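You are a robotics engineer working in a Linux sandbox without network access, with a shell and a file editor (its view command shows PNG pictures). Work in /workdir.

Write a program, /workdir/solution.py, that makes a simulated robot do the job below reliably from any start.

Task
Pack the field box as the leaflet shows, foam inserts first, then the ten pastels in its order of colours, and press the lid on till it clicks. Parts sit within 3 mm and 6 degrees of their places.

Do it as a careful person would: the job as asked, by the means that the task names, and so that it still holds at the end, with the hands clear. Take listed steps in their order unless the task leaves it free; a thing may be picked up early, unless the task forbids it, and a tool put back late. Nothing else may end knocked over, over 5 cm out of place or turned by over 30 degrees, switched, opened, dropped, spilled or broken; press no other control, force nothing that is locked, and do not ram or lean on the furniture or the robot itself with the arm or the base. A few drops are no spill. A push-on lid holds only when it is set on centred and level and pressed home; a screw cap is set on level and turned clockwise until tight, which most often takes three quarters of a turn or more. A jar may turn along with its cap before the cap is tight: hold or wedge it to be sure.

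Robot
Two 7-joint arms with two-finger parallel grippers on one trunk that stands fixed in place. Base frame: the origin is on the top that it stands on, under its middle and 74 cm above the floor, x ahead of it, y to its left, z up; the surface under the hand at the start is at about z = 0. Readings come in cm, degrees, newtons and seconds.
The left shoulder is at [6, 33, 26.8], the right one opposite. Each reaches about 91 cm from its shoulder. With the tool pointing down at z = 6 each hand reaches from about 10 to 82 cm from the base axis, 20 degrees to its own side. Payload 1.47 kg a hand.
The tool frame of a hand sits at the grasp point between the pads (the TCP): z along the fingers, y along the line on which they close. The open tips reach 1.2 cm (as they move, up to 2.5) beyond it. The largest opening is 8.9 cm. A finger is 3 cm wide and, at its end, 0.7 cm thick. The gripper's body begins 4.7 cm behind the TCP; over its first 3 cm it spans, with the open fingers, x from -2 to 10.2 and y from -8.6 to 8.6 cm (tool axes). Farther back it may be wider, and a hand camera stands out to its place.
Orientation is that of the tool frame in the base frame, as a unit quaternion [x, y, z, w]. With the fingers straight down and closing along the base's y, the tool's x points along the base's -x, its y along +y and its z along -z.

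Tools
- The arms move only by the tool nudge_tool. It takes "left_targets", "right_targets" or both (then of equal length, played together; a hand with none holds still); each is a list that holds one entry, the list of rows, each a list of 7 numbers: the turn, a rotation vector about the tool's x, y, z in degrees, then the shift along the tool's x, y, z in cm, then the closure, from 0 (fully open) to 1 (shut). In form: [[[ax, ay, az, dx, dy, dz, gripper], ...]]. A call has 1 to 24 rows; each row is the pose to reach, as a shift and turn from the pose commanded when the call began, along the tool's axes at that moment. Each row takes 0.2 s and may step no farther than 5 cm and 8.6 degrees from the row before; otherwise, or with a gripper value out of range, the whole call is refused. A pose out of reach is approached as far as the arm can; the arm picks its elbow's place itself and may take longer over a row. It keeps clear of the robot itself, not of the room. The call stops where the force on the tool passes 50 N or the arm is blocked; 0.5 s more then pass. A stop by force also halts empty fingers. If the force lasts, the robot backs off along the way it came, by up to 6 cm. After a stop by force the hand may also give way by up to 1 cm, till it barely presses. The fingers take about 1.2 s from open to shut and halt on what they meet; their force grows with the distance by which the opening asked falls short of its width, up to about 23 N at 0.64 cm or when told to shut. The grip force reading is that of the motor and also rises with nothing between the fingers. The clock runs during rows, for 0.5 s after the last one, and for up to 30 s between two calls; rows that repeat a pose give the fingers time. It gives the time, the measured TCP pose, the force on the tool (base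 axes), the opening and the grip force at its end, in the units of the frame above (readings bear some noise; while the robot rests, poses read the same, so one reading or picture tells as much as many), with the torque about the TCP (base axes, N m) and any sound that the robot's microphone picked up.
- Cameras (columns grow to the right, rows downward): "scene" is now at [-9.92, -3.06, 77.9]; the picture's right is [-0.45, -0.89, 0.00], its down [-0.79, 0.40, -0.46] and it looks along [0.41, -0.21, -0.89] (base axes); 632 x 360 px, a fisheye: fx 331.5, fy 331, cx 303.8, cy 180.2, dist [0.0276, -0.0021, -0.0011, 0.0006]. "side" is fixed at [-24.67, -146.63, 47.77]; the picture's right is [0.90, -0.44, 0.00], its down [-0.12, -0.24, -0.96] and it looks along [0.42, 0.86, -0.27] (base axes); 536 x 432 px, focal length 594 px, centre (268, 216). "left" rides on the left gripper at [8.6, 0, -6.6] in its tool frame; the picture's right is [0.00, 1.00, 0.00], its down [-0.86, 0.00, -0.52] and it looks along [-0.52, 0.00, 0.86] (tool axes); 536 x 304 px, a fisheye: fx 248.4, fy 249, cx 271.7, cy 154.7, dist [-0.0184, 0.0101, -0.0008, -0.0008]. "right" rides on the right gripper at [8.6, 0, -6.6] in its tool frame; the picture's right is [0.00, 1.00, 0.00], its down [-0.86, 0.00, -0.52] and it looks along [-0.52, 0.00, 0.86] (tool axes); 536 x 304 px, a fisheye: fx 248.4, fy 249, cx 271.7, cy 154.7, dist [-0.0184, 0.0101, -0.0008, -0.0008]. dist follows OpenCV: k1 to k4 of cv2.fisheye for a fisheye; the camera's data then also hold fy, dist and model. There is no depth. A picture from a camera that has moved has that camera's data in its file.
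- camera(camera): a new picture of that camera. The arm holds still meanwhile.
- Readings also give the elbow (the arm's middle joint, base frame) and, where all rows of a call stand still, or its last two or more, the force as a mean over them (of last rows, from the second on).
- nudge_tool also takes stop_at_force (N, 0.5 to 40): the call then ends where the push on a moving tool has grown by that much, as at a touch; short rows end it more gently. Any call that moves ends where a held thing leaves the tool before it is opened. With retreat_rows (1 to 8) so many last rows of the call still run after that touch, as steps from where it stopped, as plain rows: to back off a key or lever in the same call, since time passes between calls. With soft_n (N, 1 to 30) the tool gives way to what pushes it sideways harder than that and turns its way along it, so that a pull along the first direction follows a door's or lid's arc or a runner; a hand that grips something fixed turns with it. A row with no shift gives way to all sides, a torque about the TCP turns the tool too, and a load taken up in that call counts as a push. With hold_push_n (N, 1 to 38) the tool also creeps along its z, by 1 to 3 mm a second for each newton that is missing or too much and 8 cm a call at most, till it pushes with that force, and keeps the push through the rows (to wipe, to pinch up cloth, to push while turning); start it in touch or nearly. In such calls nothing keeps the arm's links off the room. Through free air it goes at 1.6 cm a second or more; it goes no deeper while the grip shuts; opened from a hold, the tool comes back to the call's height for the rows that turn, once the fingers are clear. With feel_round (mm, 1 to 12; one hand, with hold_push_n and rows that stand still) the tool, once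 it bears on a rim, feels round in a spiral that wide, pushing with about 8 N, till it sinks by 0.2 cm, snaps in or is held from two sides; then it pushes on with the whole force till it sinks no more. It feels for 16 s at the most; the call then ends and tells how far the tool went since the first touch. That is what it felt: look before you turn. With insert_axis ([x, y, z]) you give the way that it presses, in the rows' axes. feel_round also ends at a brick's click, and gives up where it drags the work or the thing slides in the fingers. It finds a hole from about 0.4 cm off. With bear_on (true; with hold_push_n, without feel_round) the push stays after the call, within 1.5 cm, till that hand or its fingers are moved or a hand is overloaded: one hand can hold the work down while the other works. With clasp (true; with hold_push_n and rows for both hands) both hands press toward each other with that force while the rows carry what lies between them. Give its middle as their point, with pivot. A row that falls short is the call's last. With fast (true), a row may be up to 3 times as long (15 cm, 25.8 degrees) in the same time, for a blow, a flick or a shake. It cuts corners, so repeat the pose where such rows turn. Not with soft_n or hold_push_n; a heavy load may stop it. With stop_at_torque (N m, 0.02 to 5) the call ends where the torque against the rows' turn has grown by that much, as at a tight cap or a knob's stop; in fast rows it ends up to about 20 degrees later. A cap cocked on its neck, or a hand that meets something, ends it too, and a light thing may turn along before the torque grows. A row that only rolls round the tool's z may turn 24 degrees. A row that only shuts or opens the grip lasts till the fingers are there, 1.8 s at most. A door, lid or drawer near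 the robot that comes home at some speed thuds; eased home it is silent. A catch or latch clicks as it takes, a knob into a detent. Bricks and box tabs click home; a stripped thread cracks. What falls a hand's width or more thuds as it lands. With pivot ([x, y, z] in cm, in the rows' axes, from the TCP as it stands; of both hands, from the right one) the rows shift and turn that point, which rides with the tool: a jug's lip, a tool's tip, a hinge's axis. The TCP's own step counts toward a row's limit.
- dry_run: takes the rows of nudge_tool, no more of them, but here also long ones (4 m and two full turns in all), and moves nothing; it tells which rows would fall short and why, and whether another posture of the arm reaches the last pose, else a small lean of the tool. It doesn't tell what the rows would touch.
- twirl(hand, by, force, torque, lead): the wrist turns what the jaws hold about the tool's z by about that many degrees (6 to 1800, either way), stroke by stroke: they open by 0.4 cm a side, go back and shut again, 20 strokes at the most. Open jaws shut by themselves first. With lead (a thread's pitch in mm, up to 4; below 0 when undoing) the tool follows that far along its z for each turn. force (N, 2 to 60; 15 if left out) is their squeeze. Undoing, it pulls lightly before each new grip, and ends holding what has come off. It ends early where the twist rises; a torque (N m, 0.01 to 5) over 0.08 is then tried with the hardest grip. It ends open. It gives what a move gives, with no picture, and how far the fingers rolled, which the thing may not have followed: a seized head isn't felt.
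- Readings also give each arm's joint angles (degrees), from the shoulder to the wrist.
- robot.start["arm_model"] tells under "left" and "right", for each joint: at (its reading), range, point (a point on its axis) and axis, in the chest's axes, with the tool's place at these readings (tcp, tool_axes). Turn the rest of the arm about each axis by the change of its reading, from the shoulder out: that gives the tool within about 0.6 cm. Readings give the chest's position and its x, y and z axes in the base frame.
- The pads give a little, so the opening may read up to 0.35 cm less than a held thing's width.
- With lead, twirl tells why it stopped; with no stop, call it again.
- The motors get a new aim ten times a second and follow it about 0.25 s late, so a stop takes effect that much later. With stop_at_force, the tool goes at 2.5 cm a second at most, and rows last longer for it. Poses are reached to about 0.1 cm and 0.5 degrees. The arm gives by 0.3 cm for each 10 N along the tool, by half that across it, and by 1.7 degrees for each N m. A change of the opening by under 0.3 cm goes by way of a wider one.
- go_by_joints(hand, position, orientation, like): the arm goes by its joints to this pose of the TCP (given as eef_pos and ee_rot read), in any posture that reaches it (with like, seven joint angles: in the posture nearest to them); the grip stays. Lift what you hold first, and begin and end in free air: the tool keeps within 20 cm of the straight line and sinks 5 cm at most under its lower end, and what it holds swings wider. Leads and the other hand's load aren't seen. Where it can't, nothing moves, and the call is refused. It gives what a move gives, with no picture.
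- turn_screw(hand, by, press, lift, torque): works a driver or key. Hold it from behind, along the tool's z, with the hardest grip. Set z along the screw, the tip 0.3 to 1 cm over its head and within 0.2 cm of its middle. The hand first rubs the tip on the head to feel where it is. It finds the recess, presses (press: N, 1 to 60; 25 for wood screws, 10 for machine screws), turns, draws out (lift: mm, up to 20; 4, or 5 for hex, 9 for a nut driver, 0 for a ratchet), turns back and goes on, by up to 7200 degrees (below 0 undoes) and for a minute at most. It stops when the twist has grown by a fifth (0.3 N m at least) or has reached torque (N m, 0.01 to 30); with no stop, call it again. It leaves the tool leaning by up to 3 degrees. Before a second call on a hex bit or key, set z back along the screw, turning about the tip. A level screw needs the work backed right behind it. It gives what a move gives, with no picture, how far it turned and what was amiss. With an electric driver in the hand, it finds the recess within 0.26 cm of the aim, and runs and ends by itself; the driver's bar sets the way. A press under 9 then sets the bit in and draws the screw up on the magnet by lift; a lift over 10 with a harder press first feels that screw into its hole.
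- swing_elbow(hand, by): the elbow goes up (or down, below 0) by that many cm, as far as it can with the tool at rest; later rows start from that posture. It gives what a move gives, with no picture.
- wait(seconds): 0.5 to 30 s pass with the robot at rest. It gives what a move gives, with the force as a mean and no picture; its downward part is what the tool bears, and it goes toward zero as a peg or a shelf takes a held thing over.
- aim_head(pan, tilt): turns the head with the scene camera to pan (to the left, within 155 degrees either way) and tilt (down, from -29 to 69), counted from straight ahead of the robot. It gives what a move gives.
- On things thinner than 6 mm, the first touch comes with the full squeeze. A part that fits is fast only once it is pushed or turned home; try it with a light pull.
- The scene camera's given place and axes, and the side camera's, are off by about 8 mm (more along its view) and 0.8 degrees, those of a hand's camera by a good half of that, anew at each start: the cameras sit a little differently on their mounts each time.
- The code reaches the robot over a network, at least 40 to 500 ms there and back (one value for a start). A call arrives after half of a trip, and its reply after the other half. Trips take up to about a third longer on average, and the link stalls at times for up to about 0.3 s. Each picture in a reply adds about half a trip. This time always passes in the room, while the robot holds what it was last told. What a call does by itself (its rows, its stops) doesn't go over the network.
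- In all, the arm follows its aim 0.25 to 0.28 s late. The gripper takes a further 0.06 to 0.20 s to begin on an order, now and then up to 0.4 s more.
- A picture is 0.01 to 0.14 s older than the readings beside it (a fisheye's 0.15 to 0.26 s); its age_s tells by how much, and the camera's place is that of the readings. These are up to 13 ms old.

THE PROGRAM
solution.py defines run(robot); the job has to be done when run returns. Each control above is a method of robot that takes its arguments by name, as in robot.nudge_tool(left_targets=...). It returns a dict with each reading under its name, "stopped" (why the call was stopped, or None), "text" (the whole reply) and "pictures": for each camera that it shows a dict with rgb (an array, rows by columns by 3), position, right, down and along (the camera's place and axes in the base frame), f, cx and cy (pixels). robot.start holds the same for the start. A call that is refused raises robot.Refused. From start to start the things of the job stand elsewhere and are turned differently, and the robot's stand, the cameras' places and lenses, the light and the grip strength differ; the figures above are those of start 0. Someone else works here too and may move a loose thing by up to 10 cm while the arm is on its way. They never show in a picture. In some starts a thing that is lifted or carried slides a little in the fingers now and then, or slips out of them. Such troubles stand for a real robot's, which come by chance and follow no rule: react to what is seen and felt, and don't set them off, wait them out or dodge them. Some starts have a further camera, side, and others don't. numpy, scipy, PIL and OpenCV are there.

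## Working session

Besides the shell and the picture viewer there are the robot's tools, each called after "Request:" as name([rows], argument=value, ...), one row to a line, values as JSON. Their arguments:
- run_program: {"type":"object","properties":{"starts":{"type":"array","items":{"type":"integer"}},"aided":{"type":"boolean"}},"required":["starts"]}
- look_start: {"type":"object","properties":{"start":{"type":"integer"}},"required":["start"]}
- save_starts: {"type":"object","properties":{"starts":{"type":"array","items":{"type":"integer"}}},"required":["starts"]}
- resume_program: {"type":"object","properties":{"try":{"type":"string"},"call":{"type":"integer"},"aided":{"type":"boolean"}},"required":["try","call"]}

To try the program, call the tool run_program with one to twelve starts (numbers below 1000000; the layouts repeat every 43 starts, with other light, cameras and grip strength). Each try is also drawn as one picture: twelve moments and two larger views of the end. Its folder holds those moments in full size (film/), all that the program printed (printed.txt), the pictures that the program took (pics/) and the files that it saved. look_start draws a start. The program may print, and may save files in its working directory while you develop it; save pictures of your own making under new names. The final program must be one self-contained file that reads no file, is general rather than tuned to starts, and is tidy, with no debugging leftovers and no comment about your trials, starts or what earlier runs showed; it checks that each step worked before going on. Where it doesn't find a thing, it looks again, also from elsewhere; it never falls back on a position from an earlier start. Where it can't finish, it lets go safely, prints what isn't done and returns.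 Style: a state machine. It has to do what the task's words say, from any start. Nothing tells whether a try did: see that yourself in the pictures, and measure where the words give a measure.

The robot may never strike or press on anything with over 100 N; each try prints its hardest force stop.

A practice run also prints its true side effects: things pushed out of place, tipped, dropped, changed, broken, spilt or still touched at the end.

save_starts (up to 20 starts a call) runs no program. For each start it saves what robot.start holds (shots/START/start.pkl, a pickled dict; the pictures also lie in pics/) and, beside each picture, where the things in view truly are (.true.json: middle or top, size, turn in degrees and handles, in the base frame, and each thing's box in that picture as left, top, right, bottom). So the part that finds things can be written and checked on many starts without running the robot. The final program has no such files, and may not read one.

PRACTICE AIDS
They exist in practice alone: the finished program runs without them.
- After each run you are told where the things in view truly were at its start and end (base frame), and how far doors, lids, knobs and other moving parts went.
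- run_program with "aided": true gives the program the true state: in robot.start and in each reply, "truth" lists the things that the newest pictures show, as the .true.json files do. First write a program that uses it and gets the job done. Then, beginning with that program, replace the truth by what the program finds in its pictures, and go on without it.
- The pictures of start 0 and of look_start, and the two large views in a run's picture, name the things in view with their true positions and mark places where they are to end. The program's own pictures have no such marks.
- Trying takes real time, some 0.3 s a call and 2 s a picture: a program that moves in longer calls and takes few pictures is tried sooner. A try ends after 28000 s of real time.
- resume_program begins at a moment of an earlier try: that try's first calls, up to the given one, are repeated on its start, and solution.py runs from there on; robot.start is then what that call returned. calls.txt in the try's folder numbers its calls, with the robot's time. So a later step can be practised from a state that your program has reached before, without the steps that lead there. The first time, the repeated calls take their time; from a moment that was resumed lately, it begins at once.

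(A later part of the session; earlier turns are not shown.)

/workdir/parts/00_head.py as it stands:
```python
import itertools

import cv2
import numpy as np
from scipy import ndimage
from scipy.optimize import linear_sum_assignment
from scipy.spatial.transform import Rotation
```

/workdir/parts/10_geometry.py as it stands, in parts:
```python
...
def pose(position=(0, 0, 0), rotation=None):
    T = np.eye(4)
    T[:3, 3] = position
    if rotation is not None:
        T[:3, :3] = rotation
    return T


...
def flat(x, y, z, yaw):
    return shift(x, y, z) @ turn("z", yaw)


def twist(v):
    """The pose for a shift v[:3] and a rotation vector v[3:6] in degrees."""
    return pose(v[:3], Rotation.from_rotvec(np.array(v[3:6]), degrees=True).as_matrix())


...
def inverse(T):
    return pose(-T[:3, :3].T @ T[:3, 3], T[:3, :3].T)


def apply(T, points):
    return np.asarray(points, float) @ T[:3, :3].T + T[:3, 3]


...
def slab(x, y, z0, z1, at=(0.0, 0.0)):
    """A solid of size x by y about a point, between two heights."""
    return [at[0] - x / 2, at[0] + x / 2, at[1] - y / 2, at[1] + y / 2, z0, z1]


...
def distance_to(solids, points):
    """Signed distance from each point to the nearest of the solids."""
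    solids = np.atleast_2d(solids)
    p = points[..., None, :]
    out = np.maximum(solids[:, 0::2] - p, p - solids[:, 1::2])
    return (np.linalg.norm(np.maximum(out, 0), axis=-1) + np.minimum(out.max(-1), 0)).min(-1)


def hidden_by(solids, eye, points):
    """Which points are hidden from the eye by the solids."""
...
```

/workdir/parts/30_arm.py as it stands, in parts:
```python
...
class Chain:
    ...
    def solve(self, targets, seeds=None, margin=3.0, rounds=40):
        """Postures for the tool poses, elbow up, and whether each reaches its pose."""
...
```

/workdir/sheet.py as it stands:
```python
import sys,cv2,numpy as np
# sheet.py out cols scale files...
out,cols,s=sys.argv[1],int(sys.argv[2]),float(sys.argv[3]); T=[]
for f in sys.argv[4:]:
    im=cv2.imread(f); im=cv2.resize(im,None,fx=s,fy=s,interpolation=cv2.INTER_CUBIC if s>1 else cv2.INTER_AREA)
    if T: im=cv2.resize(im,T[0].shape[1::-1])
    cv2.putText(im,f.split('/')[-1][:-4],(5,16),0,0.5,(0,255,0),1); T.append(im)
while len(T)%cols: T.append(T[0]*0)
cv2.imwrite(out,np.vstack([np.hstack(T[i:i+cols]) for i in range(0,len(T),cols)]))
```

Request:
run_program(starts=[5,9], aided=true)

```text
start 5: the program ran to its end; ended at 184 s after 117 calls; force stops 0; side effects: none; picture: runs/006_start5/film.png
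truly, at the start (base frame, cm): foam insert middle [22.1, 4.7, 1.8], turned 159.0 degrees; foam insert middle [23.5, -20.4, 1.8], turned 85.0 degrees; green block pastel middle [25.0, -48.7, 1.9], turned -73.0 degrees; teal block pastel middle [38.3, -39.2, 1.9], turned 95.0 degrees; blue block pastel middle [50.7, -40.6, 1.9], turned 72.0 degrees; purple block pastel middle [46.2, -55.0, 0.9], turned -104.0 degrees; white block pastel middle [46.3, -47.6, 1.9], turned -112.0 degrees; pink block pastel middle [33.7, -46.7, 1.9], turned -179.0 degrees; red block pastel middle [52.1, -55.4, 1.4], turned 30.0 degrees; orange block pastel middle [36.9, -58.6, 0.9], turned 108.0 degrees; yellow block pastel middle [20.2, -36.2, 1.4], turned -115.0 degrees; brown block pastel middle [23.5, -54.7, 1.5], turned 148.0 degrees; acrylic lid middle [43.3, 10.5, 4.5], turned -90.0 degrees; field box middle [42.8, -15.0, 2.1], turned -90.0 degrees; packing work board middle [37.3, -15.0, 0.9], turned -90.0 degrees; leaflet middle [64.5, -13.6, 13.3], turned -92.0 degrees
truly, at the end (base frame, cm): foam insert middle [22.1, 4.7, 1.8], turned 159.0 degrees; foam insert middle [23.5, -20.4, 1.8], turned 85.0 degrees; green block pastel middle [25.0, -48.7, 1.9], turned -73.0 degrees; teal block pastel middle [38.3, -39.2, 1.9], turned 95.0 degrees; blue block pastel middle [50.7, -40.6, 1.9], turned 72.0 degrees; purple block pastel middle [46.2, -55.0, 0.9], turned -104.0 degrees; white block pastel middle [46.3, -47.6, 1.9], turned -112.0 degrees; pink block pastel middle [33.7, -46.7, 1.9], turned -179.0 degrees; red block pastel middle [52.1, -55.4, 1.4], turned 30.0 degrees; orange block pastel middle [36.9, -58.6, 0.9], turned 108.0 degrees; yellow block pastel middle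 [20.2, -36.2, 1.4], turned -115.0 degrees; brown block pastel middle [23.5, -54.7, 1.5], turned 148.0 degrees; acrylic lid middle [43.3, 10.5, 4.5], turned -90.0 degrees; field box middle [42.8, -15.0, 2.1], turned -90.0 degrees; packing work board middle [37.3, -15.0, 0.9], turned -90.0 degrees; leaflet middle [64.5, -13.6, 13.3], turned -92.0 degrees
] [0.6, 0.3, 1.0] 0.0 23.1 None 
MOVE 163.4 [ 0.02  0.04 -0.1   0.11  0.   -0.23] [43.72, -14.44, 10.6] [-1.1, -0.1, 0.9] 0.0 22.8 None 
MOVE 164.3 [0.02 0.04 0.05 0.11 0.11 0.34] [43.72, -14.44, 10.45] [0.0, 0.1, 0.3] 0.0 22.6 None 
MOVE 165.2 [ 0.02 -0.09  0.06  0.11  0.11 -0.34] [43.72, -14.31, 10.44] [0.2, -0.4, -1.4] 0.0 22.1 None 
MOVE 166.3 [ 0.03  0.05 -0.04  0.   -0.23  0.34] [45.83, -15.05, 7.04] [0.0, -0.2, 0.1] 0.0 22.8 None 
MOVE 169.9 [-0.07  0.05 -2.04  0.   -0.11 -0.34] [45.73, -15.05, 4.04] [0.5, -0.3, 1.3] 0.0 22.7 stopped in row 14 (right hand): the force on the tool changed by as much as was asked; the commanded pose now lies on the row's line, as far along as the tool got 
time_s: 169.9
left_eef_pos: [19.95, 61.99, 34.98]
left_ee_rot: [0.642, 0.767, 0.0, 0.0]
left_force: [-0.2, -0.8, -0.8]
left_moment: [-0.01, -0.01, -0.01]
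left_grip_width: 8.87
left_grip_force: 0.0
left_joint angles: [-65.2, -30.2, 0.7, 124.9, 0.3, 85.3, 35.5]
left_elbow: [2.01, 23.64, 54.89]
right_e
MOVE 170.8 [ 0.02 -0.04  0.07  0.   -0.11  0.23] [45.82, -14.96, 6.93] [-0.2, 0.6, -0.5] 0.0 22.4 None 
MOVE 171.9 [ 0.05 -0.01 -0.07  0.   -0.11  0.23] [42.85, -14.99, 7.07] [-0.3, -0.3, -0.3] 0.0 22.8 None 
MOVE 174.2 [-0.09  0.04 -3.64 -0.11  0.11 -0.11] [42.71, -15.04, 5.64] [-0.1, 0.2, 0.9] 0.0 22.9 stopped in row 8 (right hand): the force on the tool changed by as much as was asked; the commanded pose now lies on the row's line, as far along as the tool got 

MOVE 175.1 [ 0.09 -0.04 -0.07  0.    0.23 -0.11] [42.89, -14.96, 7.07] [0.0, -0.1, 0.1] 0.0 22.9 None 
MOVE 176.8 [-0.1  -0.04  0.09 -0.23 -0.34 -0.  ] [42.7, -5.06, 6.91] [0.3, 0.5, 0.6] 0.0 22.3 None 
MOVE 178.9 [ 0.04 -0.05 -3.65 -0.23 -0.34 -0.  ] [42.84, -5.05, 5.65] [0.1, 0.5, 0.6] 0.0 22.9 stopped in row 7 (right hand): the force on the tool changed by as much as was asked; the commanded pose now lies on the row's line, as far along as the tool got 

MOVE 180.0 [-0.05  0.06  0.02  0.34  0.23  0.  ] [42.75, -5.16, 6.98] [0.4, -0.5, 0.1] 0.0 23.0 None 
MOVE 181.1 [ 0.    0.    0.02 -0.23  0.23  0.23] [42.8, -1.0, 6.98] [0.7, -0.2, 0.1] 0.0 22.3 None 
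MOVE 182.9 [ 0.    0.02 -4.04 -0.11  0.23  0.23] [42.8, -1.02, 6.04] [-0.5, -0.8, 1.1] 0.0 22.9 stopped in row 6 (right hand): the force on the tool changed by as much as was asked; the commanded pose now lies on the row's line, as far along as the tool got 

MOVE 183.9 [ 0.02  0.01 -0.04 -0.11 -0.34 -0.23] [42.82, -1.01, 7.04] [0.3, 0.3, -0.1] 0.0 22.9 None

start 9: the program ran to its end; ended at 166 s after 117 calls; force stops 0; side effects: none; picture: runs/006_start9/film.png
truly, at the start (base frame, cm): foam insert middle [23.0, -6.0, 1.8], turned 16.0 degrees; foam insert middle [25.4, -26.2, 1.8], turned 86.0 degrees; green block pastel middle [24.9, -59.4, 1.9], turned 41.0 degrees; teal block pastel middle [19.9, -52.9, 0.9], turned -86.0 degrees; blue block pastel middle [30.4, -45.6, 1.9], turned -32.0 degrees; purple block pastel middle [43.9, -58.8, 1.9], turned -24.0 degrees; white block pastel middle [18.5, -46.4, 0.9], turned 72.0 degrees; pink block pastel middle [22.4, -65.2, 1.9], turned -73.0 degrees; red block pastel middle [49.8, -63.2, 1.9], turned -168.0 degrees; orange block pastel middle [35.7, -71.9, 0.9], turned -118.0 degrees; yellow block pastel middle [24.6, -46.3, 1.9], turned 118.0 degrees; brown block pastel middle [44.2, -71.8, 0.9], turned -89.0 degrees; acrylic lid middle [43.3, -4.5, 4.5], turned -90.0 degrees; field box middle [42.8, -30.0, 2.1], turned -90.0 degrees; packing work board middle [37.3, -30.0, 0.9], turned -90.0 degrees; leaflet middle [64.0, -29.1, 13.3], turned -89.0 degrees
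truly, at the end (base frame, cm): foam insert middle [23.0, -6.0, 1.8], turned 16.0 degrees; foam insert middle [25.4, -26.2, 1.8], turned 86.0 degrees; green block pastel middle [24.9, -59.4, 1.9], turned 41.0 degrees; teal block pastel middle [19.9, -52.9, 0.9], turned -86.0 degrees; blue block pastel middle [30.4, -45.6, 1.9], turned -32.0 degrees; purple block pastel middle [43.9, -58.8, 1.9], turned -24.0 degrees; white block pastel middle [18.5, -46.4, 0.9], turned 72.0 degrees; pink block pastel middle [22.4, -65.2, 1.9], turned -73.0 degrees; red block pastel middle [49.8, -63.2, 1.9], turned -168.0 degrees; orange block pastel middle [35.7, -71.9, 0.9], turned -118.0 degrees; yellow block pastel middle [24.6, -46.3, 1.9], turned 118.0 degrees; brown block pastel middle [44.2, -71.8, 0.9], turned -89.0 degrees; acrylic lid middle [43.3, -4.5, 4.5], turned -90.0 degrees; field box middle [42.8, -30.0, 2.1], turned -90.0 degrees; packing work board middle [37.3, -30.0, 0.9], turned -90.0 degrees; leaflet middle [64.0, -29.1, 13.3], turned -89.0 degrees
one 
MOVE 147.2 [ 0.    0.07 -0.05  0.11 -0.11 -0.  ] [43.7, -29.47, 10.55] [-0.8, 0.6, 0.7] 0.01 22.7 None 
MOVE 148.2 [ 0.03 -0.02  0.06  0.11 -0.11 -0.  ] [43.73, -29.38, 10.44] [-0.1, 0.2, -0.2] 0.01 22.7 None 
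MOVE 149.0 [ 0.02  0.05 -0.04  0.11  0.    0.  ] [43.72, -29.45, 10.54] [-0.7, -0.5, 0.7] 0.01 22.5 None 
MOVE 150.0 [ 0.08 -0.09  0.04 -0.34 -0.11 -0.11] [45.88, -29.91, 6.96] [-0.1, -0.7, 0.2] 0.01 22.9 None 
MOVE 153.4 [-0.08 -0.05 -2.05 -0.34 -0.11 -0.11] [45.72, -29.95, 4.05] [-0.3, 0.1, 0.7] 0.01 22.4 stopped in row 14 (right hand): the force on the tool changed by as much as was asked; the commanded pose now lies on the row's line, as far along as the tool got 
time_s: 153.4
left_eef_pos: [20.0, 61.99, 35.03]
left_ee_rot: [0.643, 0.766, -0.001, -0.001]
left_force: [-0.3, 1.0, -0.1]
left_moment: [-0.02, 0.0, -0.01]
left_grip_width: 8.84
left_grip_force: 0.1
left_joint angles: [-65.2, -30.1, 0.7, 124.8, 0.3, 85.3, 35.5]
left_elbow: [2.04, 23.73, 54.84]
right
MOVE 154.1 [-0.06  0.03  0.02  0.11  0.23 -0.11] [45.74, -30.03, 6.98] [-0.1, 0.2, -0.3] 0.01 23.0 None 
MOVE 154.9 [ 0.08  0.08 -0.04  0.11  0.23 -0.11] [42.88, -30.08, 7.04] [-0.1, -0.3, 0.0] 0.01 22.9 None 
MOVE 157.0 [ 0.01  0.07 -3.64  0.11  0.11 -0.11] [42.81, -30.07, 5.64] [-0.2, -0.2, 1.1] 0.01 23.2 stopped in row 8 (right hand): the force on the tool changed by as much as was asked; the commanded pose now lies on the row's line, as far along as the tool got 

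MOVE 157.9 [ 0.04  0.06  0.01 -0.11 -0.34  0.34] [42.84, -30.06, 6.99] [-0.4, 0.0, -0.3] 0.01 22.0 None 
MOVE 159.4 [-0.03 -0.04  0.04  0.23 -0.11 -0.  ] [42.77, -20.06, 6.96] [-0.4, 0.4, 0.3] 0.01 22.7 None 
MOVE 161.4 [ 0.   -0.07 -3.63  0.23  0.    0.  ] [42.8, -20.03, 5.63] [-0.5, -1.4, 0.4] 0.01 22.9 stopped in row 7 (right hand): the force on the tool changed by as much as was asked; the commanded pose now lies on the row's line, as far along as the tool got 

MOVE 162.2 [ 0.03 -0.1   0.    0.    0.34  0.  ] [42.83, -20.0, 7.0] [0.7, -0.2, 0.1] 0.01 22.7 None 
MOVE 163.2 [ 0.02  0.09 -0.01 -0.34 -0.34 -0.  ] [42.82, -16.09, 7.01] [0.3, 0.2, -0.1] 0.01 23.0 None 
MOVE 164.9 [-0.07  0.06 -4.05 -0.23 -0.34 -0.11] [42.73, -16.06, 6.05] [-1.0, -0.8, 1.0] 0.01 23.0 stopped in row 6 (right hand): the force on the tool changed by as much as was asked; the commanded pose now lies on the row's line, as far along as the tool got 

MOVE 165.7 [0.02 0.01 0.04 0.11 0.34 0.  ] [42.82, -16.01, 6.96] [0.7, -0.8, 0.7] 0.01 22.7 None
```

```bash
cd /workdir; grep -E "^(GO|MOVE|REF|no ik)" runs/006_start5/printed.txt | cut -c1-125 | head -48; python3 sheet.py v/a.png 4 0.75 $(ls runs/006_start5/pics/*right.png | sed -n 2,29p)
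```

```text
GO 4.1 [-0.   -0.05  0.01  0.    0.   -0.14] [-1. -0.  1.  0.  0.  0. -0.] None
GO 7.1 [-0.   -0.08 -0.06 -0.08 -0.04 -0.14] [-1. -0.  1. -0.  1. -0. -1.] None
GO 10.4 [ 0.02  0.05  0.02 -0.19  0.21 -0.17] [-2. -0.  2.  0.  1. -0. -1.] None
GO 15.8 [ 0.03 -0.03  0.03 -0.04 -0.05 -0.25] [ 2. -0. -2.  0. -0. -0.  0.] None
GO 22.6 [-0.   -0.01 -0.   -0.04 -0.05 -0.25] [-13.  -0.  13.  -0.  -0.  -0.  -0.] None
GO 30.2 [-0.02 -0.01  0.03  0.16 -0.06  0.04] [-4.  0.  4. -0.  0.  0. -0.] None
GO 38.5 [-0.02  0.    0.   -0.22 -0.06 -0.13] [ 3.  0. -3.  0. -0. -0.  0.] None
GO 43.8 [ 0.02  0.01 -0.03  0.11  0.11  0.  ] [-22.  -0.  22.   0.   0.  -0.  -0.] None
GO 47.9 [-0.01 -0.01  0.    0.08 -0.24 -0.16] [-22.   0.  22.  -0.   0.   0.  -0.] None
GO 53.7 [ 0.06  0.01  0.03  0.    0.16 -0.08] [-5.  0.  5.  0.  0. -0. -0.] None
GO 56.7 [ 0.    0.02 -0.01 -0.1  -0.19 -0.15] [ 3. -0. -3.  0. -0. -0.  0.] None
GO 60.3 [ 0.02 -0.08 -0.05  0.   -0.13  0.  ] [-1.  0.  1. -0.  0.  0. -0.] None
GO 65.0 [-0.02  0.04 -0.03  0.11  0.32 -0.05] [ 0. -0. -0. -0.  1.  0. -1.] None
GO 68.8 [ 0.03 -0.03 -0.03 -0.01  0.06  0.08] [-3. -0.  3. -0.  1.  0. -0.] None
GO 75.0 [ 0.01  0.   -0.07 -0.26 -0.02  0.22] [-13.   0.  13.  -0.  -1.   0.   1.] None
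GO 79.6 [-0.02  0.06  0.05 -0.02  0.02 -0.23] [-3. -0.  3.  0. -0. -0.  0.] None
GO 82.5 [-0.04 -0.02  0.07  0.07  0.15 -0.24] [-8. -0.  8.  0. -0. -0.  0.] None
GO 86.8 [-0.04 -0.02  0.07  0.09 -0.02 -0.07] [ 0.  0. -1.  0. -1. -0.  0.] None
GO 93.2 [-0.01  0.01  0.01 -0.14 -0.1  -0.26] [-3. -0.  3.  0.  2. -0. -2.] None
GO 97.8 [-0.01 -0.01  0.03  0.13 -0.1   0.22] [ 0.  0. -0.  0. -0. -0.  0.] None
GO 100.8 [ 0.03  0.02  0.02 -0.07 -0.15 -0.24] [-0.  0.  0. -0.  0. -0. -0.] None
GO 104.5 [ 0.03  0.05  0.04  0.2  -0.13 -0.21] [-3.  0.  3. -0. -1.  0.  0.] None
GO 109.0 [ 0.03  0.02  0.05 -0.11  0.    0.  ] [-0.  0.  1. -0. -0.  0.  0.] None
GO 112.6 [-0.02 -0.02  0.06 -0.08  0.08  0.35] [ 0.  0. -1. -0.  0.  0.  0.] None
GO 119.5 [-0.02 -0.01 -0.02  0.23 -0.23  0.23] [ 0.  0.  0. -0. -0.  0.  0.] None
GO 126.6 [ 0.07  0.    0.01 -0.15  0.13  0.11] [ 5.  0. -5. -0.  1.  0. -1.] None
GO 132.9 [-0.    0.03  0.01  0.06 -0.05  0.22] [-5.  0.  5. -0. -2.  1.  1.] None
GO 137.3 [-0.    0.06 -0.02 -0.14  0.36  0.3 ] [ 2. -0. -2.  0. -0. -0.  0.] None
GO 140.7 [0.04 0.06 0.01 0.11 0.   0.  ] [ 12.  -0. -12.   0.  -0.  -0.   0.] None
MOVE 142.2 [-0.1  -0.08  0.    0.11  0.   -0.11] [42.7, -14.92, 12.0] [-0.2, 0.3, -0.5] 8.89 0.2 None 
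MOVE 143.8 [ 0.01  0.01  0.    0.11  0.   -0.11] [42.81, -15.01, 12.0] [-0.3, 0.2, 0.4] 7.08 0.1 None 
MOVE 145.3 [ 0.01  0.    0.   -0.34 -0.    0.46] [42.81, -15.0, 12.0] [0.2, -0.4, -0.4] 5.27 0.1 None 
MOVE 146.8 [ 0.01  0.01  0.    0.11  0.   -0.11] [42.81, -15.01, 12.0] [-0.2, -0.3, 0.5] 3.61 0.1 None 
MOVE 148.3 [ 0.01  0.01  0.01  0.11  0.   -0.11] [42.81, -15.01, 11.99] [-0.4, -0.7, 0.3] 2.67 0.1 None 
MOVE 149.8 [ 0.02  0.01  0.01  0.11  0.   -0.11] [42.82, -15.01, 11.99] [-0.2, -0.2, -0.3] 1.81 0.1 None 
MOVE 151.3 [ 0.02  0.    0.01 -0.34  0.   -0.11] [42.82, -15.0, 11.99] [0.1, -0.2, 0.5] 0.8 0.1 None 
MOVE 152.8 [-0.07 -0.02 -0.01  0.11 -0.    0.46] [42.73, -14.98, 12.01] [0.2, 0.0, 0.9] 0.0 22.7 None 
MOVE 155.2 [ 0.06 -0.03 -0.02  0.    0.   -0.11] [42.86, -14.97, 12.02] [0.9, 0.1, 0.4] 0.0 22.5 None 
MOVE 156.1 [ 0.04  0.09  0.    0.11  0.   -0.11] [42.84, -15.09, 12.0] [0.2, 0.3, 0.4] 0.0 23.1 None 
MOVE 157.0 [-0.06 -0.03 -0.01  0.11  0.   -0.23] [42.74, -14.97, 12.01] [-0.4, -0.5, 1.0] 0.0 22.9 None 
MOVE 157.9 [ 0.   -0.03 -0.05 -0.34 -0.    0.34] [43.1, -14.77, 11.55] [-0.1, 0.3, -0.3] 0.0 22.5 None 
MOVE 158.8 [ 0.01  0.07  0.08  0.11  0.   -0.23] [43.11, -14.87, 11.42] [-0.7, -0.6, 0.7] 0.0 22.4 None 
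MOVE 159.7 [ 0.01 -0.11 -0.01  0.11  0.   -0.23] [43.11, -14.69, 11.51] [-0.4, -0.3, 0.2] 0.0 22.8 None 
MOVE 160.7 [-0.03  0.1   0.03  0.   -0.    0.34] [43.37, -14.7, 10.97] [-0.5, -0.1, -0.3] 0.0 23.3 None 
MOVE 161.6 [ 0.05 -0.03  0.01  0.11 -0.    0.34] [43.45, -14.57, 10.99] [-0.6, -0.5, -0.4] 0.0 22.4 None 
MOVE 162.5 [-0.04 -0.05  0.02 -0.46  0.   -0.23] [43.36, -14.55, 10.98] [0.6, 0.3, 1.0] 0.0 23.1 None 
MOVE 163.4 [ 0.02  0.04 -0.1   0.11  0.   -0.23] [43.72, -14.44, 10.6] [-1.1, -0.1, 0.9] 0.0 22.8 None 
MOVE 164.3 [0.02 0.04 0.05 0.11 0.11 0.34] [43.72, -14.44, 10.45] [0.0, 0.1, 0.3] 0.0 22.6 None 
```

View /workdir/v/a.png

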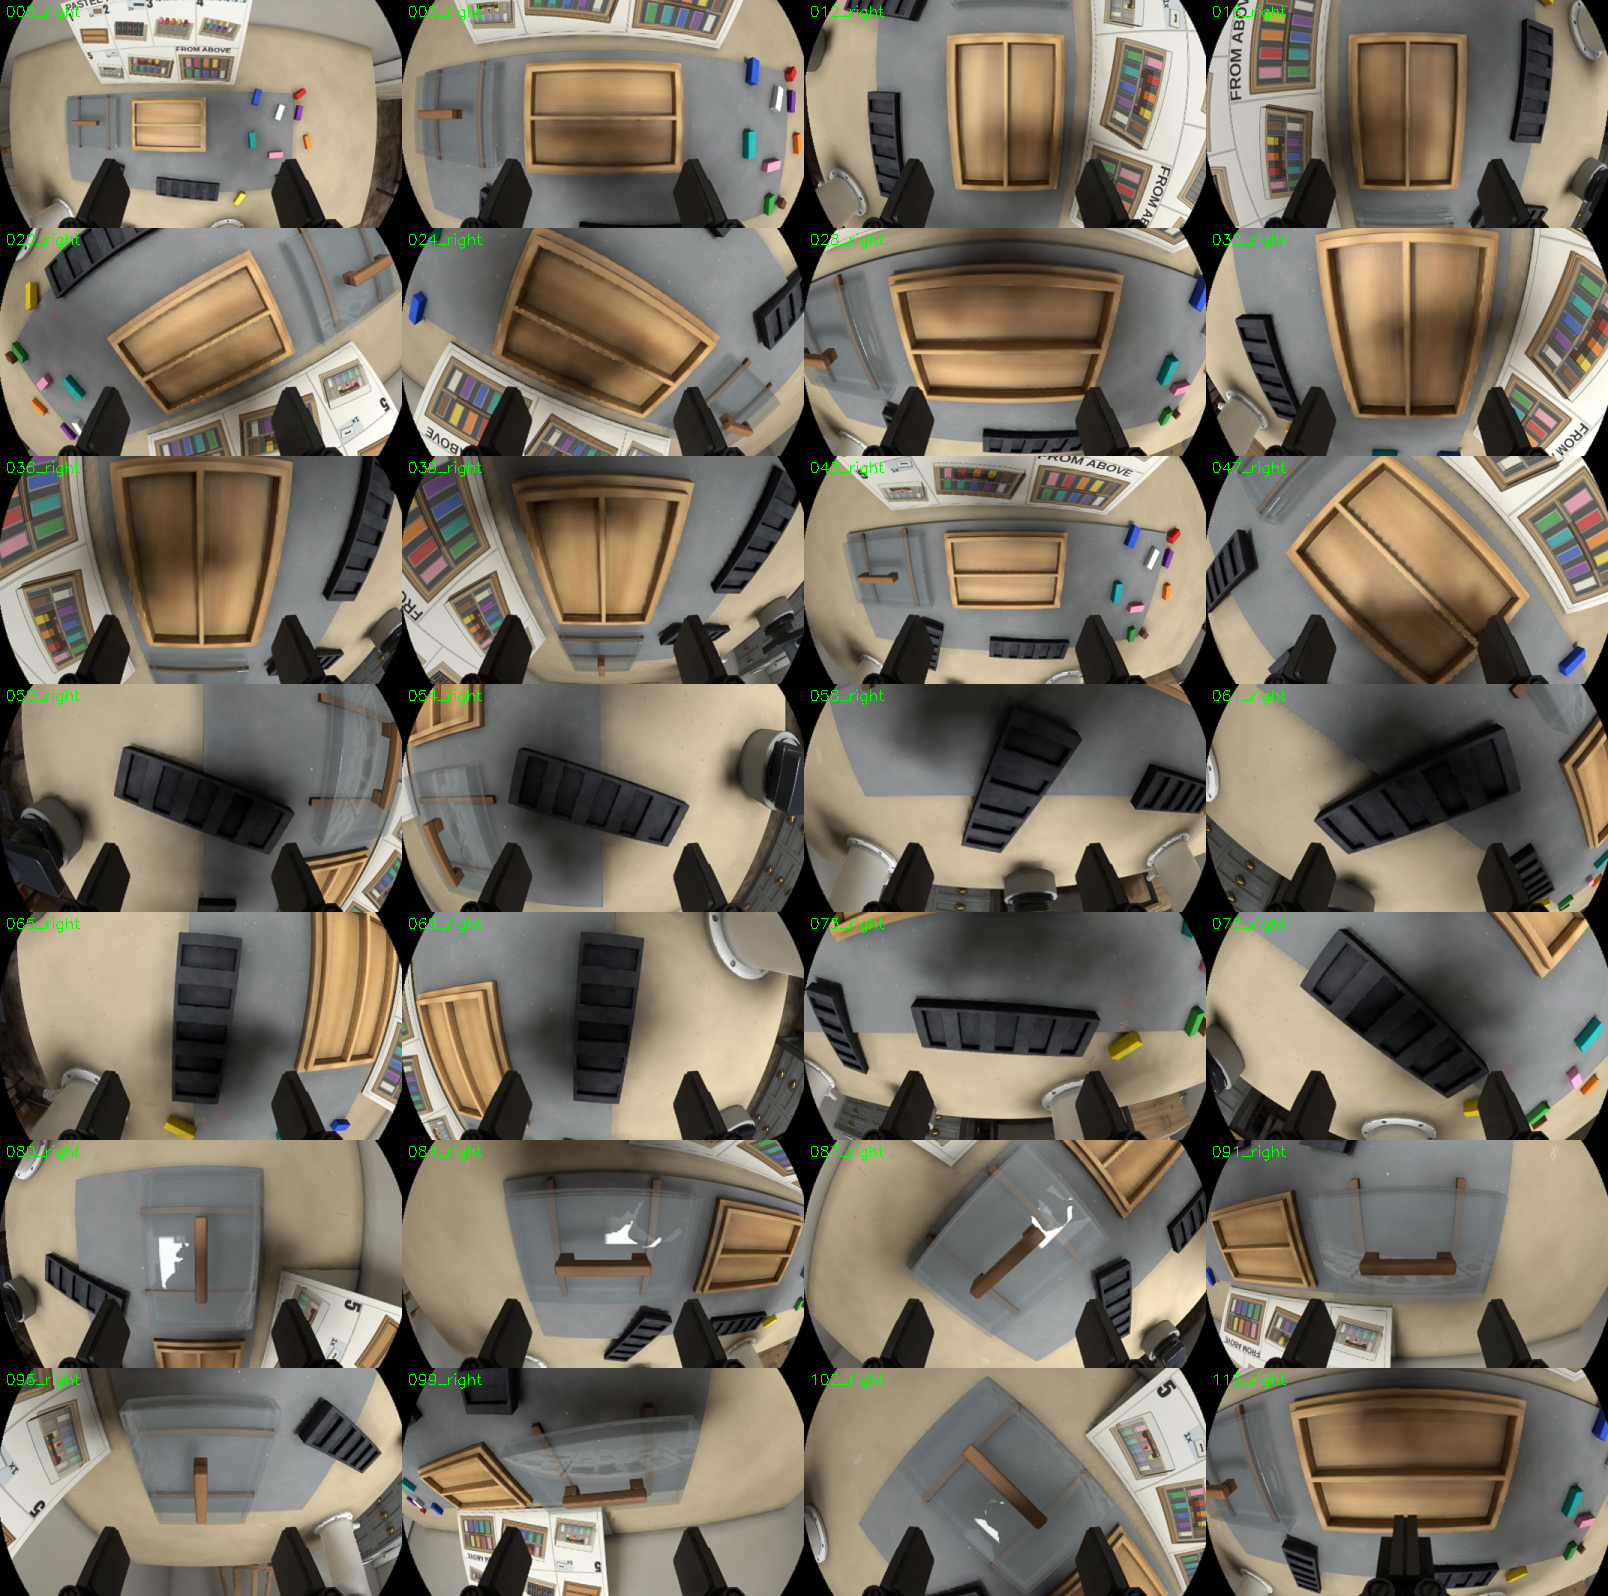

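```bash
cd /workdir && cat > parts/20_vision.py <<'E'

# ---------------------------------------------------------------------------
# Pictures, and fitting the edges of a known shape to them
# ---------------------------------------------------------------------------

class Lens:
    """What the hand camera's given data are off by: shift, turn, focal length, centre."""

    SPREAD = np.array([0.4, 0.4, 0.7, 0.6, 0.6, 0.6, 0.01, 2.0, 2.0])

    def __init__(self, error=None):
        self.error = np.zeros(9) if error is None else np.array(error, float)
        self.mount = twist(self.error)


class View:
    """One picture of the hand camera, with the hand's pose and opening when it was taken."""

    def __init__(self, picture, tool, opening, lens):
        self.rgb = cv2.GaussianBlur(picture["rgb"].astype(np.float32), (0, 0), 0.6)
        axes = np.array([picture["right"], picture["down"], picture["along"]], float).T
        self.given = pose(picture["position"], Rotation.from_matrix(axes).as_matrix())
        self.focal = np.array([picture["f"], picture.get("fy", picture["f"])])
        self.centre = np.array([picture["cx"], picture["cy"]])
        self.fisheye = picture.get("model") == "fisheye"
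        self.dist = np.array(picture.get("dist", np.zeros(4)))
        self.tool, self.opening, self.lens = tool, opening, lens

    def camera(self, lens=None):
        return self.given @ (lens or self.lens).mount

    def project(self, points, lens=None):
        lens = lens or self.lens
        q = apply(inverse(self.camera(lens)), points)
        radius = np.maximum(np.hypot(q[..., 0], q[..., 1]), 1e-9)
        angle = np.arctan2(radius, q[..., 2])
        if self.fisheye:
            bent = angle * (1 + np.polyval(np.r_[self.dist[::-1], 0], np.minimum(angle, 1.4) ** 2))
        else:
            bent = np.tan(np.minimum(angle, 1.4))
        return q[..., :2] * (bent / radius)[..., None] * self.focal * (1 + lens.error[6]) + self.centre + lens.error[7:9]

    def sees(self, points, border=4.0):
        """Which points lie in the picture and are not behind the fingers."""
        points = np.asarray(points, float)
        uv = self.project(points)
        height, width = self.rgb.shape[:2]
        inside = ((uv > border) & (uv < [width - 1 - border, height - 1 - border])).all(-1)
        inside &= np.linalg.norm((uv - self.centre) / self.focal, axis=-1) < 1.02
        to_tool = inverse(self.tool)
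        eye = apply(to_tool, self.camera()[:3, 3])
        local = apply(to_tool, points[inside])
        inside[inside] = ~hidden_by(finger_solids(self.opening, 0.25), eye, local)
        return inside

    def sample(self, uv):
        """Colours at sub-pixel places."""
        where = [uv[..., 1], uv[..., 0]]
        return np.stack([ndimage.map_coordinates(self.rgb[..., c], where, order=1, mode="nearest")
                         for c in range(3)], -1)

    def colours(self, points):
        return self.sample(self.project(points))


def tip_reach(opening):
    """How far the finger tips stand beyond the TCP: the fingers swing on 5.5 cm links."""
    return np.sqrt(5.5 ** 2 - (opening / 2 - 0.9) ** 2) - 2.98


def finger_solids(opening, margin=0.0):
    """The fingers and their links, in the tool frame."""
    tip, half = tip_reach(opening), opening / 2
    parts = [(1.5, half, half + 0.75, tip - 1.4, tip),
             (1.5, half, half + 1.3, tip - 3.8, tip - 1.4),
             (1.3, half + 0.3, half + 2.8, tip - 6.0, tip - 3.6),
             (1.3, 0.0, half + 4.2, -8.0, tip - 5.2)]
    solids = np.array([[-x, x, *sorted((side * y0, side * y1)), z0, z1]
                       for x, y0, y1, z0, z1 in parts for side in (1, -1)])
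    return solids + margin * np.array([-1, 1] * 3)


class Shape:
    """A body made of solids, with points along its outer edges."""

    def __init__(self, solids, spacing):
        self.solids = np.array(solids, float)
        rows = []
        for index, solid in enumerate(self.solids):
            low, size = solid[0::2], solid[1::2] - solid[0::2]
            for along, (a, b) in itertools.product(range(3), itertools.product((0, 1), repeat=2)):
                i, j = (along + 1) % 3, (along + 2) % 3
                count = int((size[along] - 0.3) / spacing) + 1
                share = np.zeros((count, 3))
                share[:, along] = 0.5 + (np.arange(count) - (count - 1) / 2) * spacing / size[along]
                share[:, i], share[:, j] = a, b
                first, second = np.eye(3)[i] * (2 * a - 1), np.eye(3)[j] * (2 * b - 1)
                if first[2] < second[2]:
                    first, second = second, first
                points = low + share * size
                free = [distance_to(self.solids, points + 0.02 * d) > 0
                        for d in (first - second, second - first, first + second)]
                rows += [np.r_[p, np.eye(3)[along], first, second, index, s] for p, s in zip(points[np.all(free, 0)], share[np.all(free, 0)])]
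        rows = np.array(rows)
        self.points, self.along, self.upper, self.lower = (rows[:, k:k + 3] for k in (0, 3, 6, 9))
        self.index, self.share = rows[:, 12].astype(int), rows[:, 13:]
E
cat > ba.py <<'E'
import sys,pickle,time
exec(open('parts/00_head.py').read()+open('parts/10_geometry.py').read()+open('parts/20_vision.py').read())
np.set_printoptions(precision=3,suppress=True,linewidth=170)
def measure(view,shape,T,reach,minw=2.0):
    eye=apply(inverse(T),view.camera()[:3,3]); ray=eye-shape.points; dist=np.linalg.norm(ray,axis=1); ray/=dist[:,None]
    f1=(ray*shape.upper).sum(1); f2=(ray*shape.lower).sum(1)
    P=apply(T,shape.points)
    keep=(f1>0.05)|(f2>0.05)
    keep&=~hidden_by(shape.solids,eye,shape.points+0.01*(shape.upper+shape.lower))&view.sees(P)
    # width of faces in px
    size=(shape.solids[:,1::2]-shape.solids[:,0::2])[shape.index]
    w1=np.abs((size*shape.lower).sum(1))*f1/dist*250; w2=np.minimum(np.abs((size*shape.upper).sum(1)),1.2)*f2/dist*250
    crease=(f1>0)&(f2>0)
    keep&=~((w2>-0.0)&(w2<minw))&~((w1>0)&(w1<minw))
    keep&=~(crease&(shape.upper[:,2]<0.5))
    i=np.nonzero(keep)[0]
    uv=view.project(P[i]); t=view.project(apply(T,shape.points[i]+0.1*shape.along[i]))-uv; t/=np.linalg.norm(t,axis=1,keepdims=True)
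    n=np.c_[-t[:,1],t[:,0]]
    inward=np.where((f1[i]>0)[:,None],-shape.lower[i],-shape.upper[i])
    s=np.sign(((view.project(apply(T,shape.points[i]+0.1*inward))-uv)*n).sum(1)); n*=-s[:,None]
    off=np.arange(-reach-1,reach+1.01,0.5)
    prof=sum(view.sample(uv[:,None]+off[None,:,None]*n[:,None]+k*t[:,None]) for k in(-1.5,0,1.5))/3
    g=prof[:,2:]-prof[:,:-2]; off=off[1:-1]
    mag=np.linalg.norm(g,axis=2); lum=-g.sum(2)/3**.5
    mag=np.where(crease[i][:,None],np.maximum(lum,0),mag)
    peak=(mag[:,1:-1]>=mag[:,:-2])&(mag[:,1:-1]>mag[:,2:])
    sc=mag[:,1:-1]*peak*np.exp(-0.5*(off[1:-1]/(0.8*reach))**2); k=sc.argmax(1)+1; r=np.arange(len(i))
    a,b,c=mag[r,k-1],mag[r,k],mag[r,k+1]
    d=off[k]+0.25*(a-c)/np.minimum(a-2*b+c,-1e-6)
    level=prof.mean((1,2))
    ok=(sc.max(1)>0)&(b>2.0+0.06*level)
    return dict(i=i[ok],n=n[ok],uv=(uv+d[:,None]*n)[ok],mag=b[ok],crease=crease[i][ok],all=uv)
def load(run,tags):
    L=pickle.load(open(run+'/log.pkl','rb')); lens=Lens()
    return [(l,View(l['pic'],l['T'],l['state']['right_grip_width'],lens)) for l in L if l['tag'] in tags]
def adjust(views,make,dims,dsp,T0,psp,lens,lsp,reaches,spacing=0.6,jit=None):
    nd=len(dims); x=np.r_[np.zeros(6),lens.error,dims]; x0=x.copy(); sp=np.r_[psp,lsp,dsp]
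    for reach in reaches:
        shape=Shape(make(x[15:]),spacing); lens=Lens(x[6:15])
        for v in views: v.lens=lens
        M=[measure(v,shape,T0@twist(x),reach) for v in views]
        def res(x):
            s=np.array(make(x[15:]))[shape.index]; P=apply(T0@twist(x),s[:,0::2]+shape.share*(s[:,1::2]-s[:,0::2])); L=Lens(x[6:15])
            return np.concatenate([((v.project(P[m['i']],L)-m['uv'])*m['n']).sum(1) for v,m in zip(views,M)])
        for it in range(3):
            r=res(x); J=np.stack([(res(x+np.eye(len(x))[k]*1e-3)-r)/1e-3 for k in range(len(x))],1)
            w=1/(1+(r/(0.25*reach))**2)**2/ (1.0**2)
            H=J.T@(J*w[:,None])+np.diag(1/sp**2); x=x-np.linalg.solve(H,J.T@(w*r)+(x-x0)/sp**2)
    r=res(x); k=0; R=[]
    for m in M: m['r']=r[k:k+len(m['i'])]; k+=len(m['i'])
    return x,T0@twist(x),Lens(x[6:15]),M,shape,np.sqrt(np.diag(np.linalg.inv(H)))
def draw(v,m,s=3,gain=1,crop=True):
    im=cv2.resize(np.clip(v.rgb[...,::-1]*gain,0,255).astype(np.uint8),None,fx=s,fy=s,interpolation=cv2.INTER_CUBIC)
    for p in m['all']: cv2.circle(im,tuple(((p+.5)*s-.5).round().astype(int)),1,(255,0,0),-1)
    for p,r in zip(m['uv'],m['r']): cv2.circle(im,tuple(((p+.5)*s-.5).round().astype(int)),1,(0,255,0) if abs(r)<.5 else (0,0,255),-1)
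    return im
def box(d):
    fx,fy,fz,ox,oy,ix,iy,dv=d
    return [slab(fx,fy,1,1.6),
      [-fx/2,-ix/2,-fy/2,fy/2,1,fz],[ix/2,fx/2,-fy/2,fy/2,1,fz],[-fx/2,fx/2,-fy/2,-iy/2,1,fz],[-fx/2,fx/2,iy/2,fy/2,1,fz],
      [-ox/2,-ix/2,-oy/2,oy/2,1.6,3.2],[ix/2,ox/2,-oy/2,oy/2,1.6,3.2],[-ox/2,ox/2,-oy/2,-iy/2,1.6,3.2],[-ox/2,ox/2,iy/2,oy/2,1.6,3.2],slab(dv,iy,1.6,3.2)]
if __name__=='__main__':
  for run in('runs/006_start5','runs/006_start9'):
    D=load(run,('box',)); b=[t for t in D[0][0]['truth'] if t['name']=='field box'][0]
    T0=flat(*b['centre'][:2],0,b['yaw']+90); V=[v for l,v in D]
    x,T,lens,M,shape,sd=adjust(V,box,[15.3,21.9,2.0,14.0,20.6,12.2,18.8,.6],[1e-3,1e-3,.3,.3,.3,.2,.2,.1],T0,[1,1,1e-3,1e-3,1e-3,1],Lens(),Lens.SPREAD,[10,8,6,4,3,2,2,1.5,1.5])
    print(x[:6],x[6:15],x[15:]);print(sd)
    print([round(float(np.median(np.abs(m['r']))),2) for m in M])
    for v in V:
        x2=adjust([v],box,x[15:],[1e-4]*8,T,[1,1,1e-4,1e-4,1e-4,1],lens,[1e-5]*9,[2,1.5])[0]; print('  ',x2[[0,1,5]],end='')
    print()
    pickle.dump(lens.error,open(run+'/lens.pkl','wb'))
  cv2.imwrite('v/a.png',np.vstack([draw(V[k],M[k])[60:760] for k in(5,6)]))
E
python3 ba.py
```

```text
[ 0.062 -0.025 -0.     0.     0.     0.129] [-0.113  0.136  0.497  0.057  0.169 -0.112 -0.007 -0.448  0.521] [15.3   21.9    2.291 13.601 20.305 12.241 19.331  0.316]
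[0.004 0.01  0.001 0.001 0.001 0.221 0.031 0.028 0.065 0.288 0.293 0.218 0.003 1.28  1.321 0.001 0.001 0.034 0.024 0.04  0.024 0.041 0.02 ]
[0.71, 0.67, 0.75, 1.03, 0.3, 0.4, 0.41, 0.23, 0.21, 1.01, 0.96]
   [-0.026  0.074  0.129]   [0.018 0.028 0.211]   [ 0.058 -0.056 -0.   ]   [ 0.061 -0.05  -0.413]   [ 0.002 -0.033  0.007]   [ 0.01  -0.004  0.097]   [0.02  0.033 0.087]   [-0.012 -0.021  0.024]   [-0.001  0.013 -0.002]   [-0.074 -0.035  0.112]   [-0.023  0.019 -0.163]
[-0.107  0.147 -0.     0.    -0.     0.573] [ 0.274 -0.036 -0.613 -0.064  0.303  0.278 -0.003 -1.046 -0.277] [15.3   21.9    2.168 14.463 21.301 12.285 18.905  0.524]
[0.004 0.005 0.001 0.001 0.001 0.205 0.024 0.022 0.05  0.255 0.269 0.205 0.002 1.181 1.161 0.001 0.001 0.03  0.022 0.03  0.015 0.021 0.014]
[0.38, 0.34, 0.36, 0.28, 0.39, 0.21, 0.39, 0.28, 0.42, 0.19, 0.29]
   [-0.014  0.013 -0.044]   [ 0.023 -0.002 -0.001]   [0.002 0.032 0.018]   [-0.027  0.014  0.04 ]   [-0.021 -0.009 -0.098]   [-0.002  0.005 -0.005]   [ 0.035 -0.001  0.007]   [ 0.007 -0.014 -0.027]   [ 0.011  0.004 -0.047]   [ 0.008  0.    -0.035]   [-0.014 -0.022  0.021]
```

View /workdir/v/a.png

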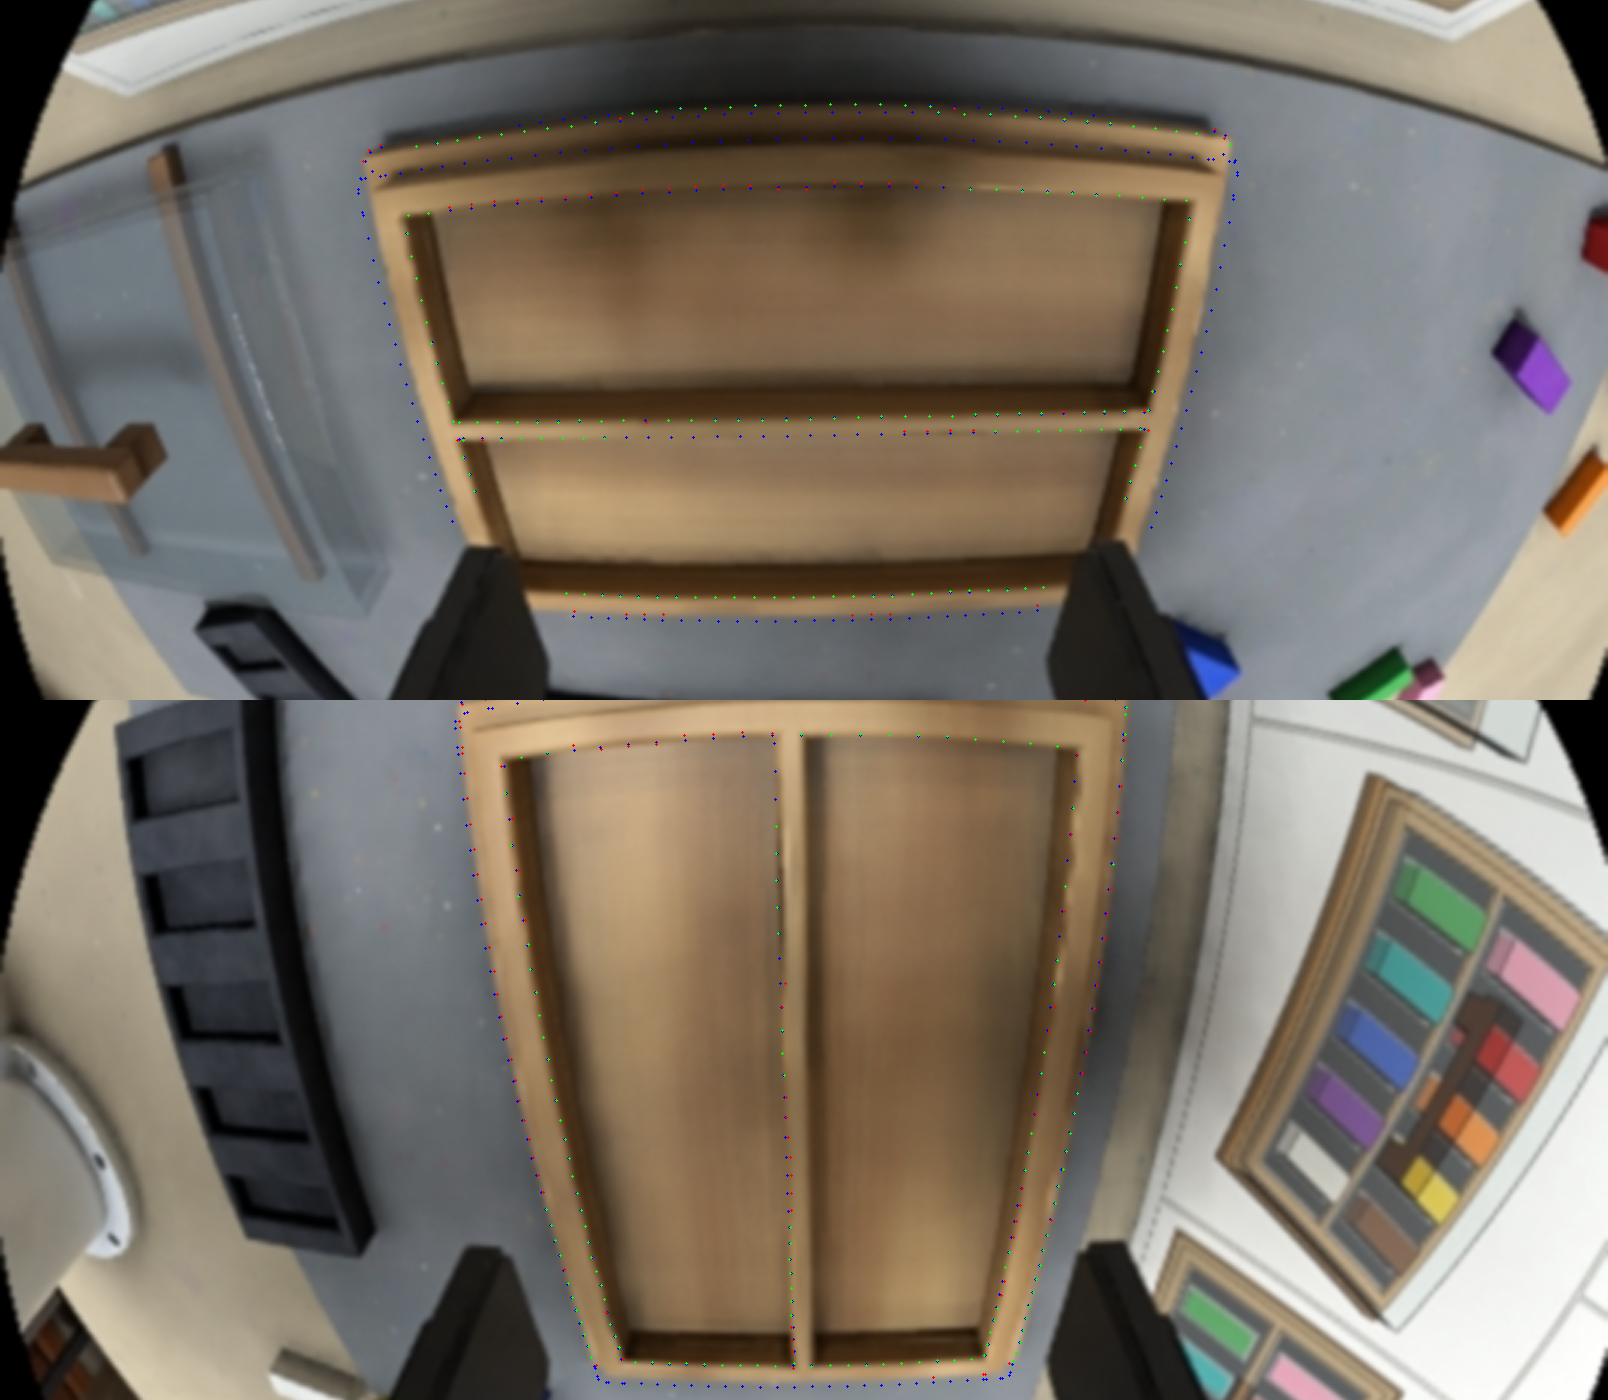

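```bash
cd /workdir && python3 - <<'E'
s=open('ba.py').read()
s=s.replace("""    i=np.nonzero(keep)[0]
""","""    out=shape.points+0.12*(shape.upper+shape.lower)
    outline=~crease&~hidden_by(shape.solids,eye,out-5*(eye-out)/dist[:,None])
    keep&=crease|(outline&(shape.upper[:,2]>0.5))|(allsil&outline)
    i=np.nonzero(keep)[0]
""").replace("minw=2.0):","minw=2.5,allsil=False):").replace("[15.3,21.9,2.0,14.0,20.6,12.2,18.8,.6],[1e-3,1e-3,.3,.3,.3,.2,.2,.1]","[15.3,21.9,2.2,13.8,20.4,12.2,18.8,.6],[1e-3,1e-3,.1,.1,.1,.05,.05,.05]").replace("[10,8,6,4,3,2,2,1.5,1.5]","[14,12,10,8,6,4,3,2,2,1.5,1.5]")
s=s.replace("draw(V[k],M[k])[60:760] for k in(5,6)","draw(V[k],M[k])[60:760,300:1400] for k in(5,6)")
open('ba.py','w').write(s)
E
python3 ba.py
```

```text
[ 0.06  -0.149 -0.    -0.    -0.     0.093] [ 0.184 -0.153  1.175  0.112  0.143  0.006 -0.    -0.697 -0.341] [15.3   21.9    2.151 13.791 20.44  12.225 18.826  0.633]
[0.004 0.005 0.001 0.001 0.001 0.145 0.021 0.02  0.043 0.233 0.245 0.141 0.002 1.108 1.083 0.001 0.001 0.017 0.026 0.026 0.015 0.022 0.024]
[0.22, 0.21, 0.22, 0.16, 0.25, 0.17, 0.2, 0.23, 0.17, 0.19, 0.23]
   [-0.023 -0.005  0.039]   [ 0.003  0.007 -0.01 ]   [ 0.013  0.008 -0.048]   [ 0.004  0.002 -0.013]   [-0.033 -0.01  -0.09 ]   [-0.014 -0.018  0.042]   [ 0.005  0.011 -0.022]   [ 0.015  0.    -0.028]   [ 0.012  0.009 -0.025]   [-0.002  0.026  0.022]   [-0.005  0.003  0.032]
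[-0.095  0.145 -0.     0.    -0.     0.35 ] [ 0.268 -0.069 -0.52  -0.029  0.275  0.478 -0.003 -1.212 -0.43 ] [15.3   21.9    2.141 13.771 20.474 12.214 18.809  0.617]
[0.004 0.005 0.001 0.001 0.001 0.156 0.024 0.022 0.049 0.248 0.259 0.155 0.002 1.16  1.14  0.001 0.001 0.018 0.024 0.027 0.015 0.023 0.026]
[0.18, 0.23, 0.27, 0.24, 0.26, 0.18, 0.3, 0.16, 0.18, 0.14, 0.27]
   [0.008 0.002 0.003]   [ 0.015 -0.004  0.049]   [ 0.005  0.045 -0.041]   [-0.002  0.005  0.086]   [-0.013 -0.026 -0.068]   [-0.    -0.     0.069]   [ 0.024  0.002 -0.061]   [-0.004  0.003 -0.018]   [-0.    -0.016 -0.016]   [-0.003  0.001  0.044]   [-0.02   0.004  0.001]
```

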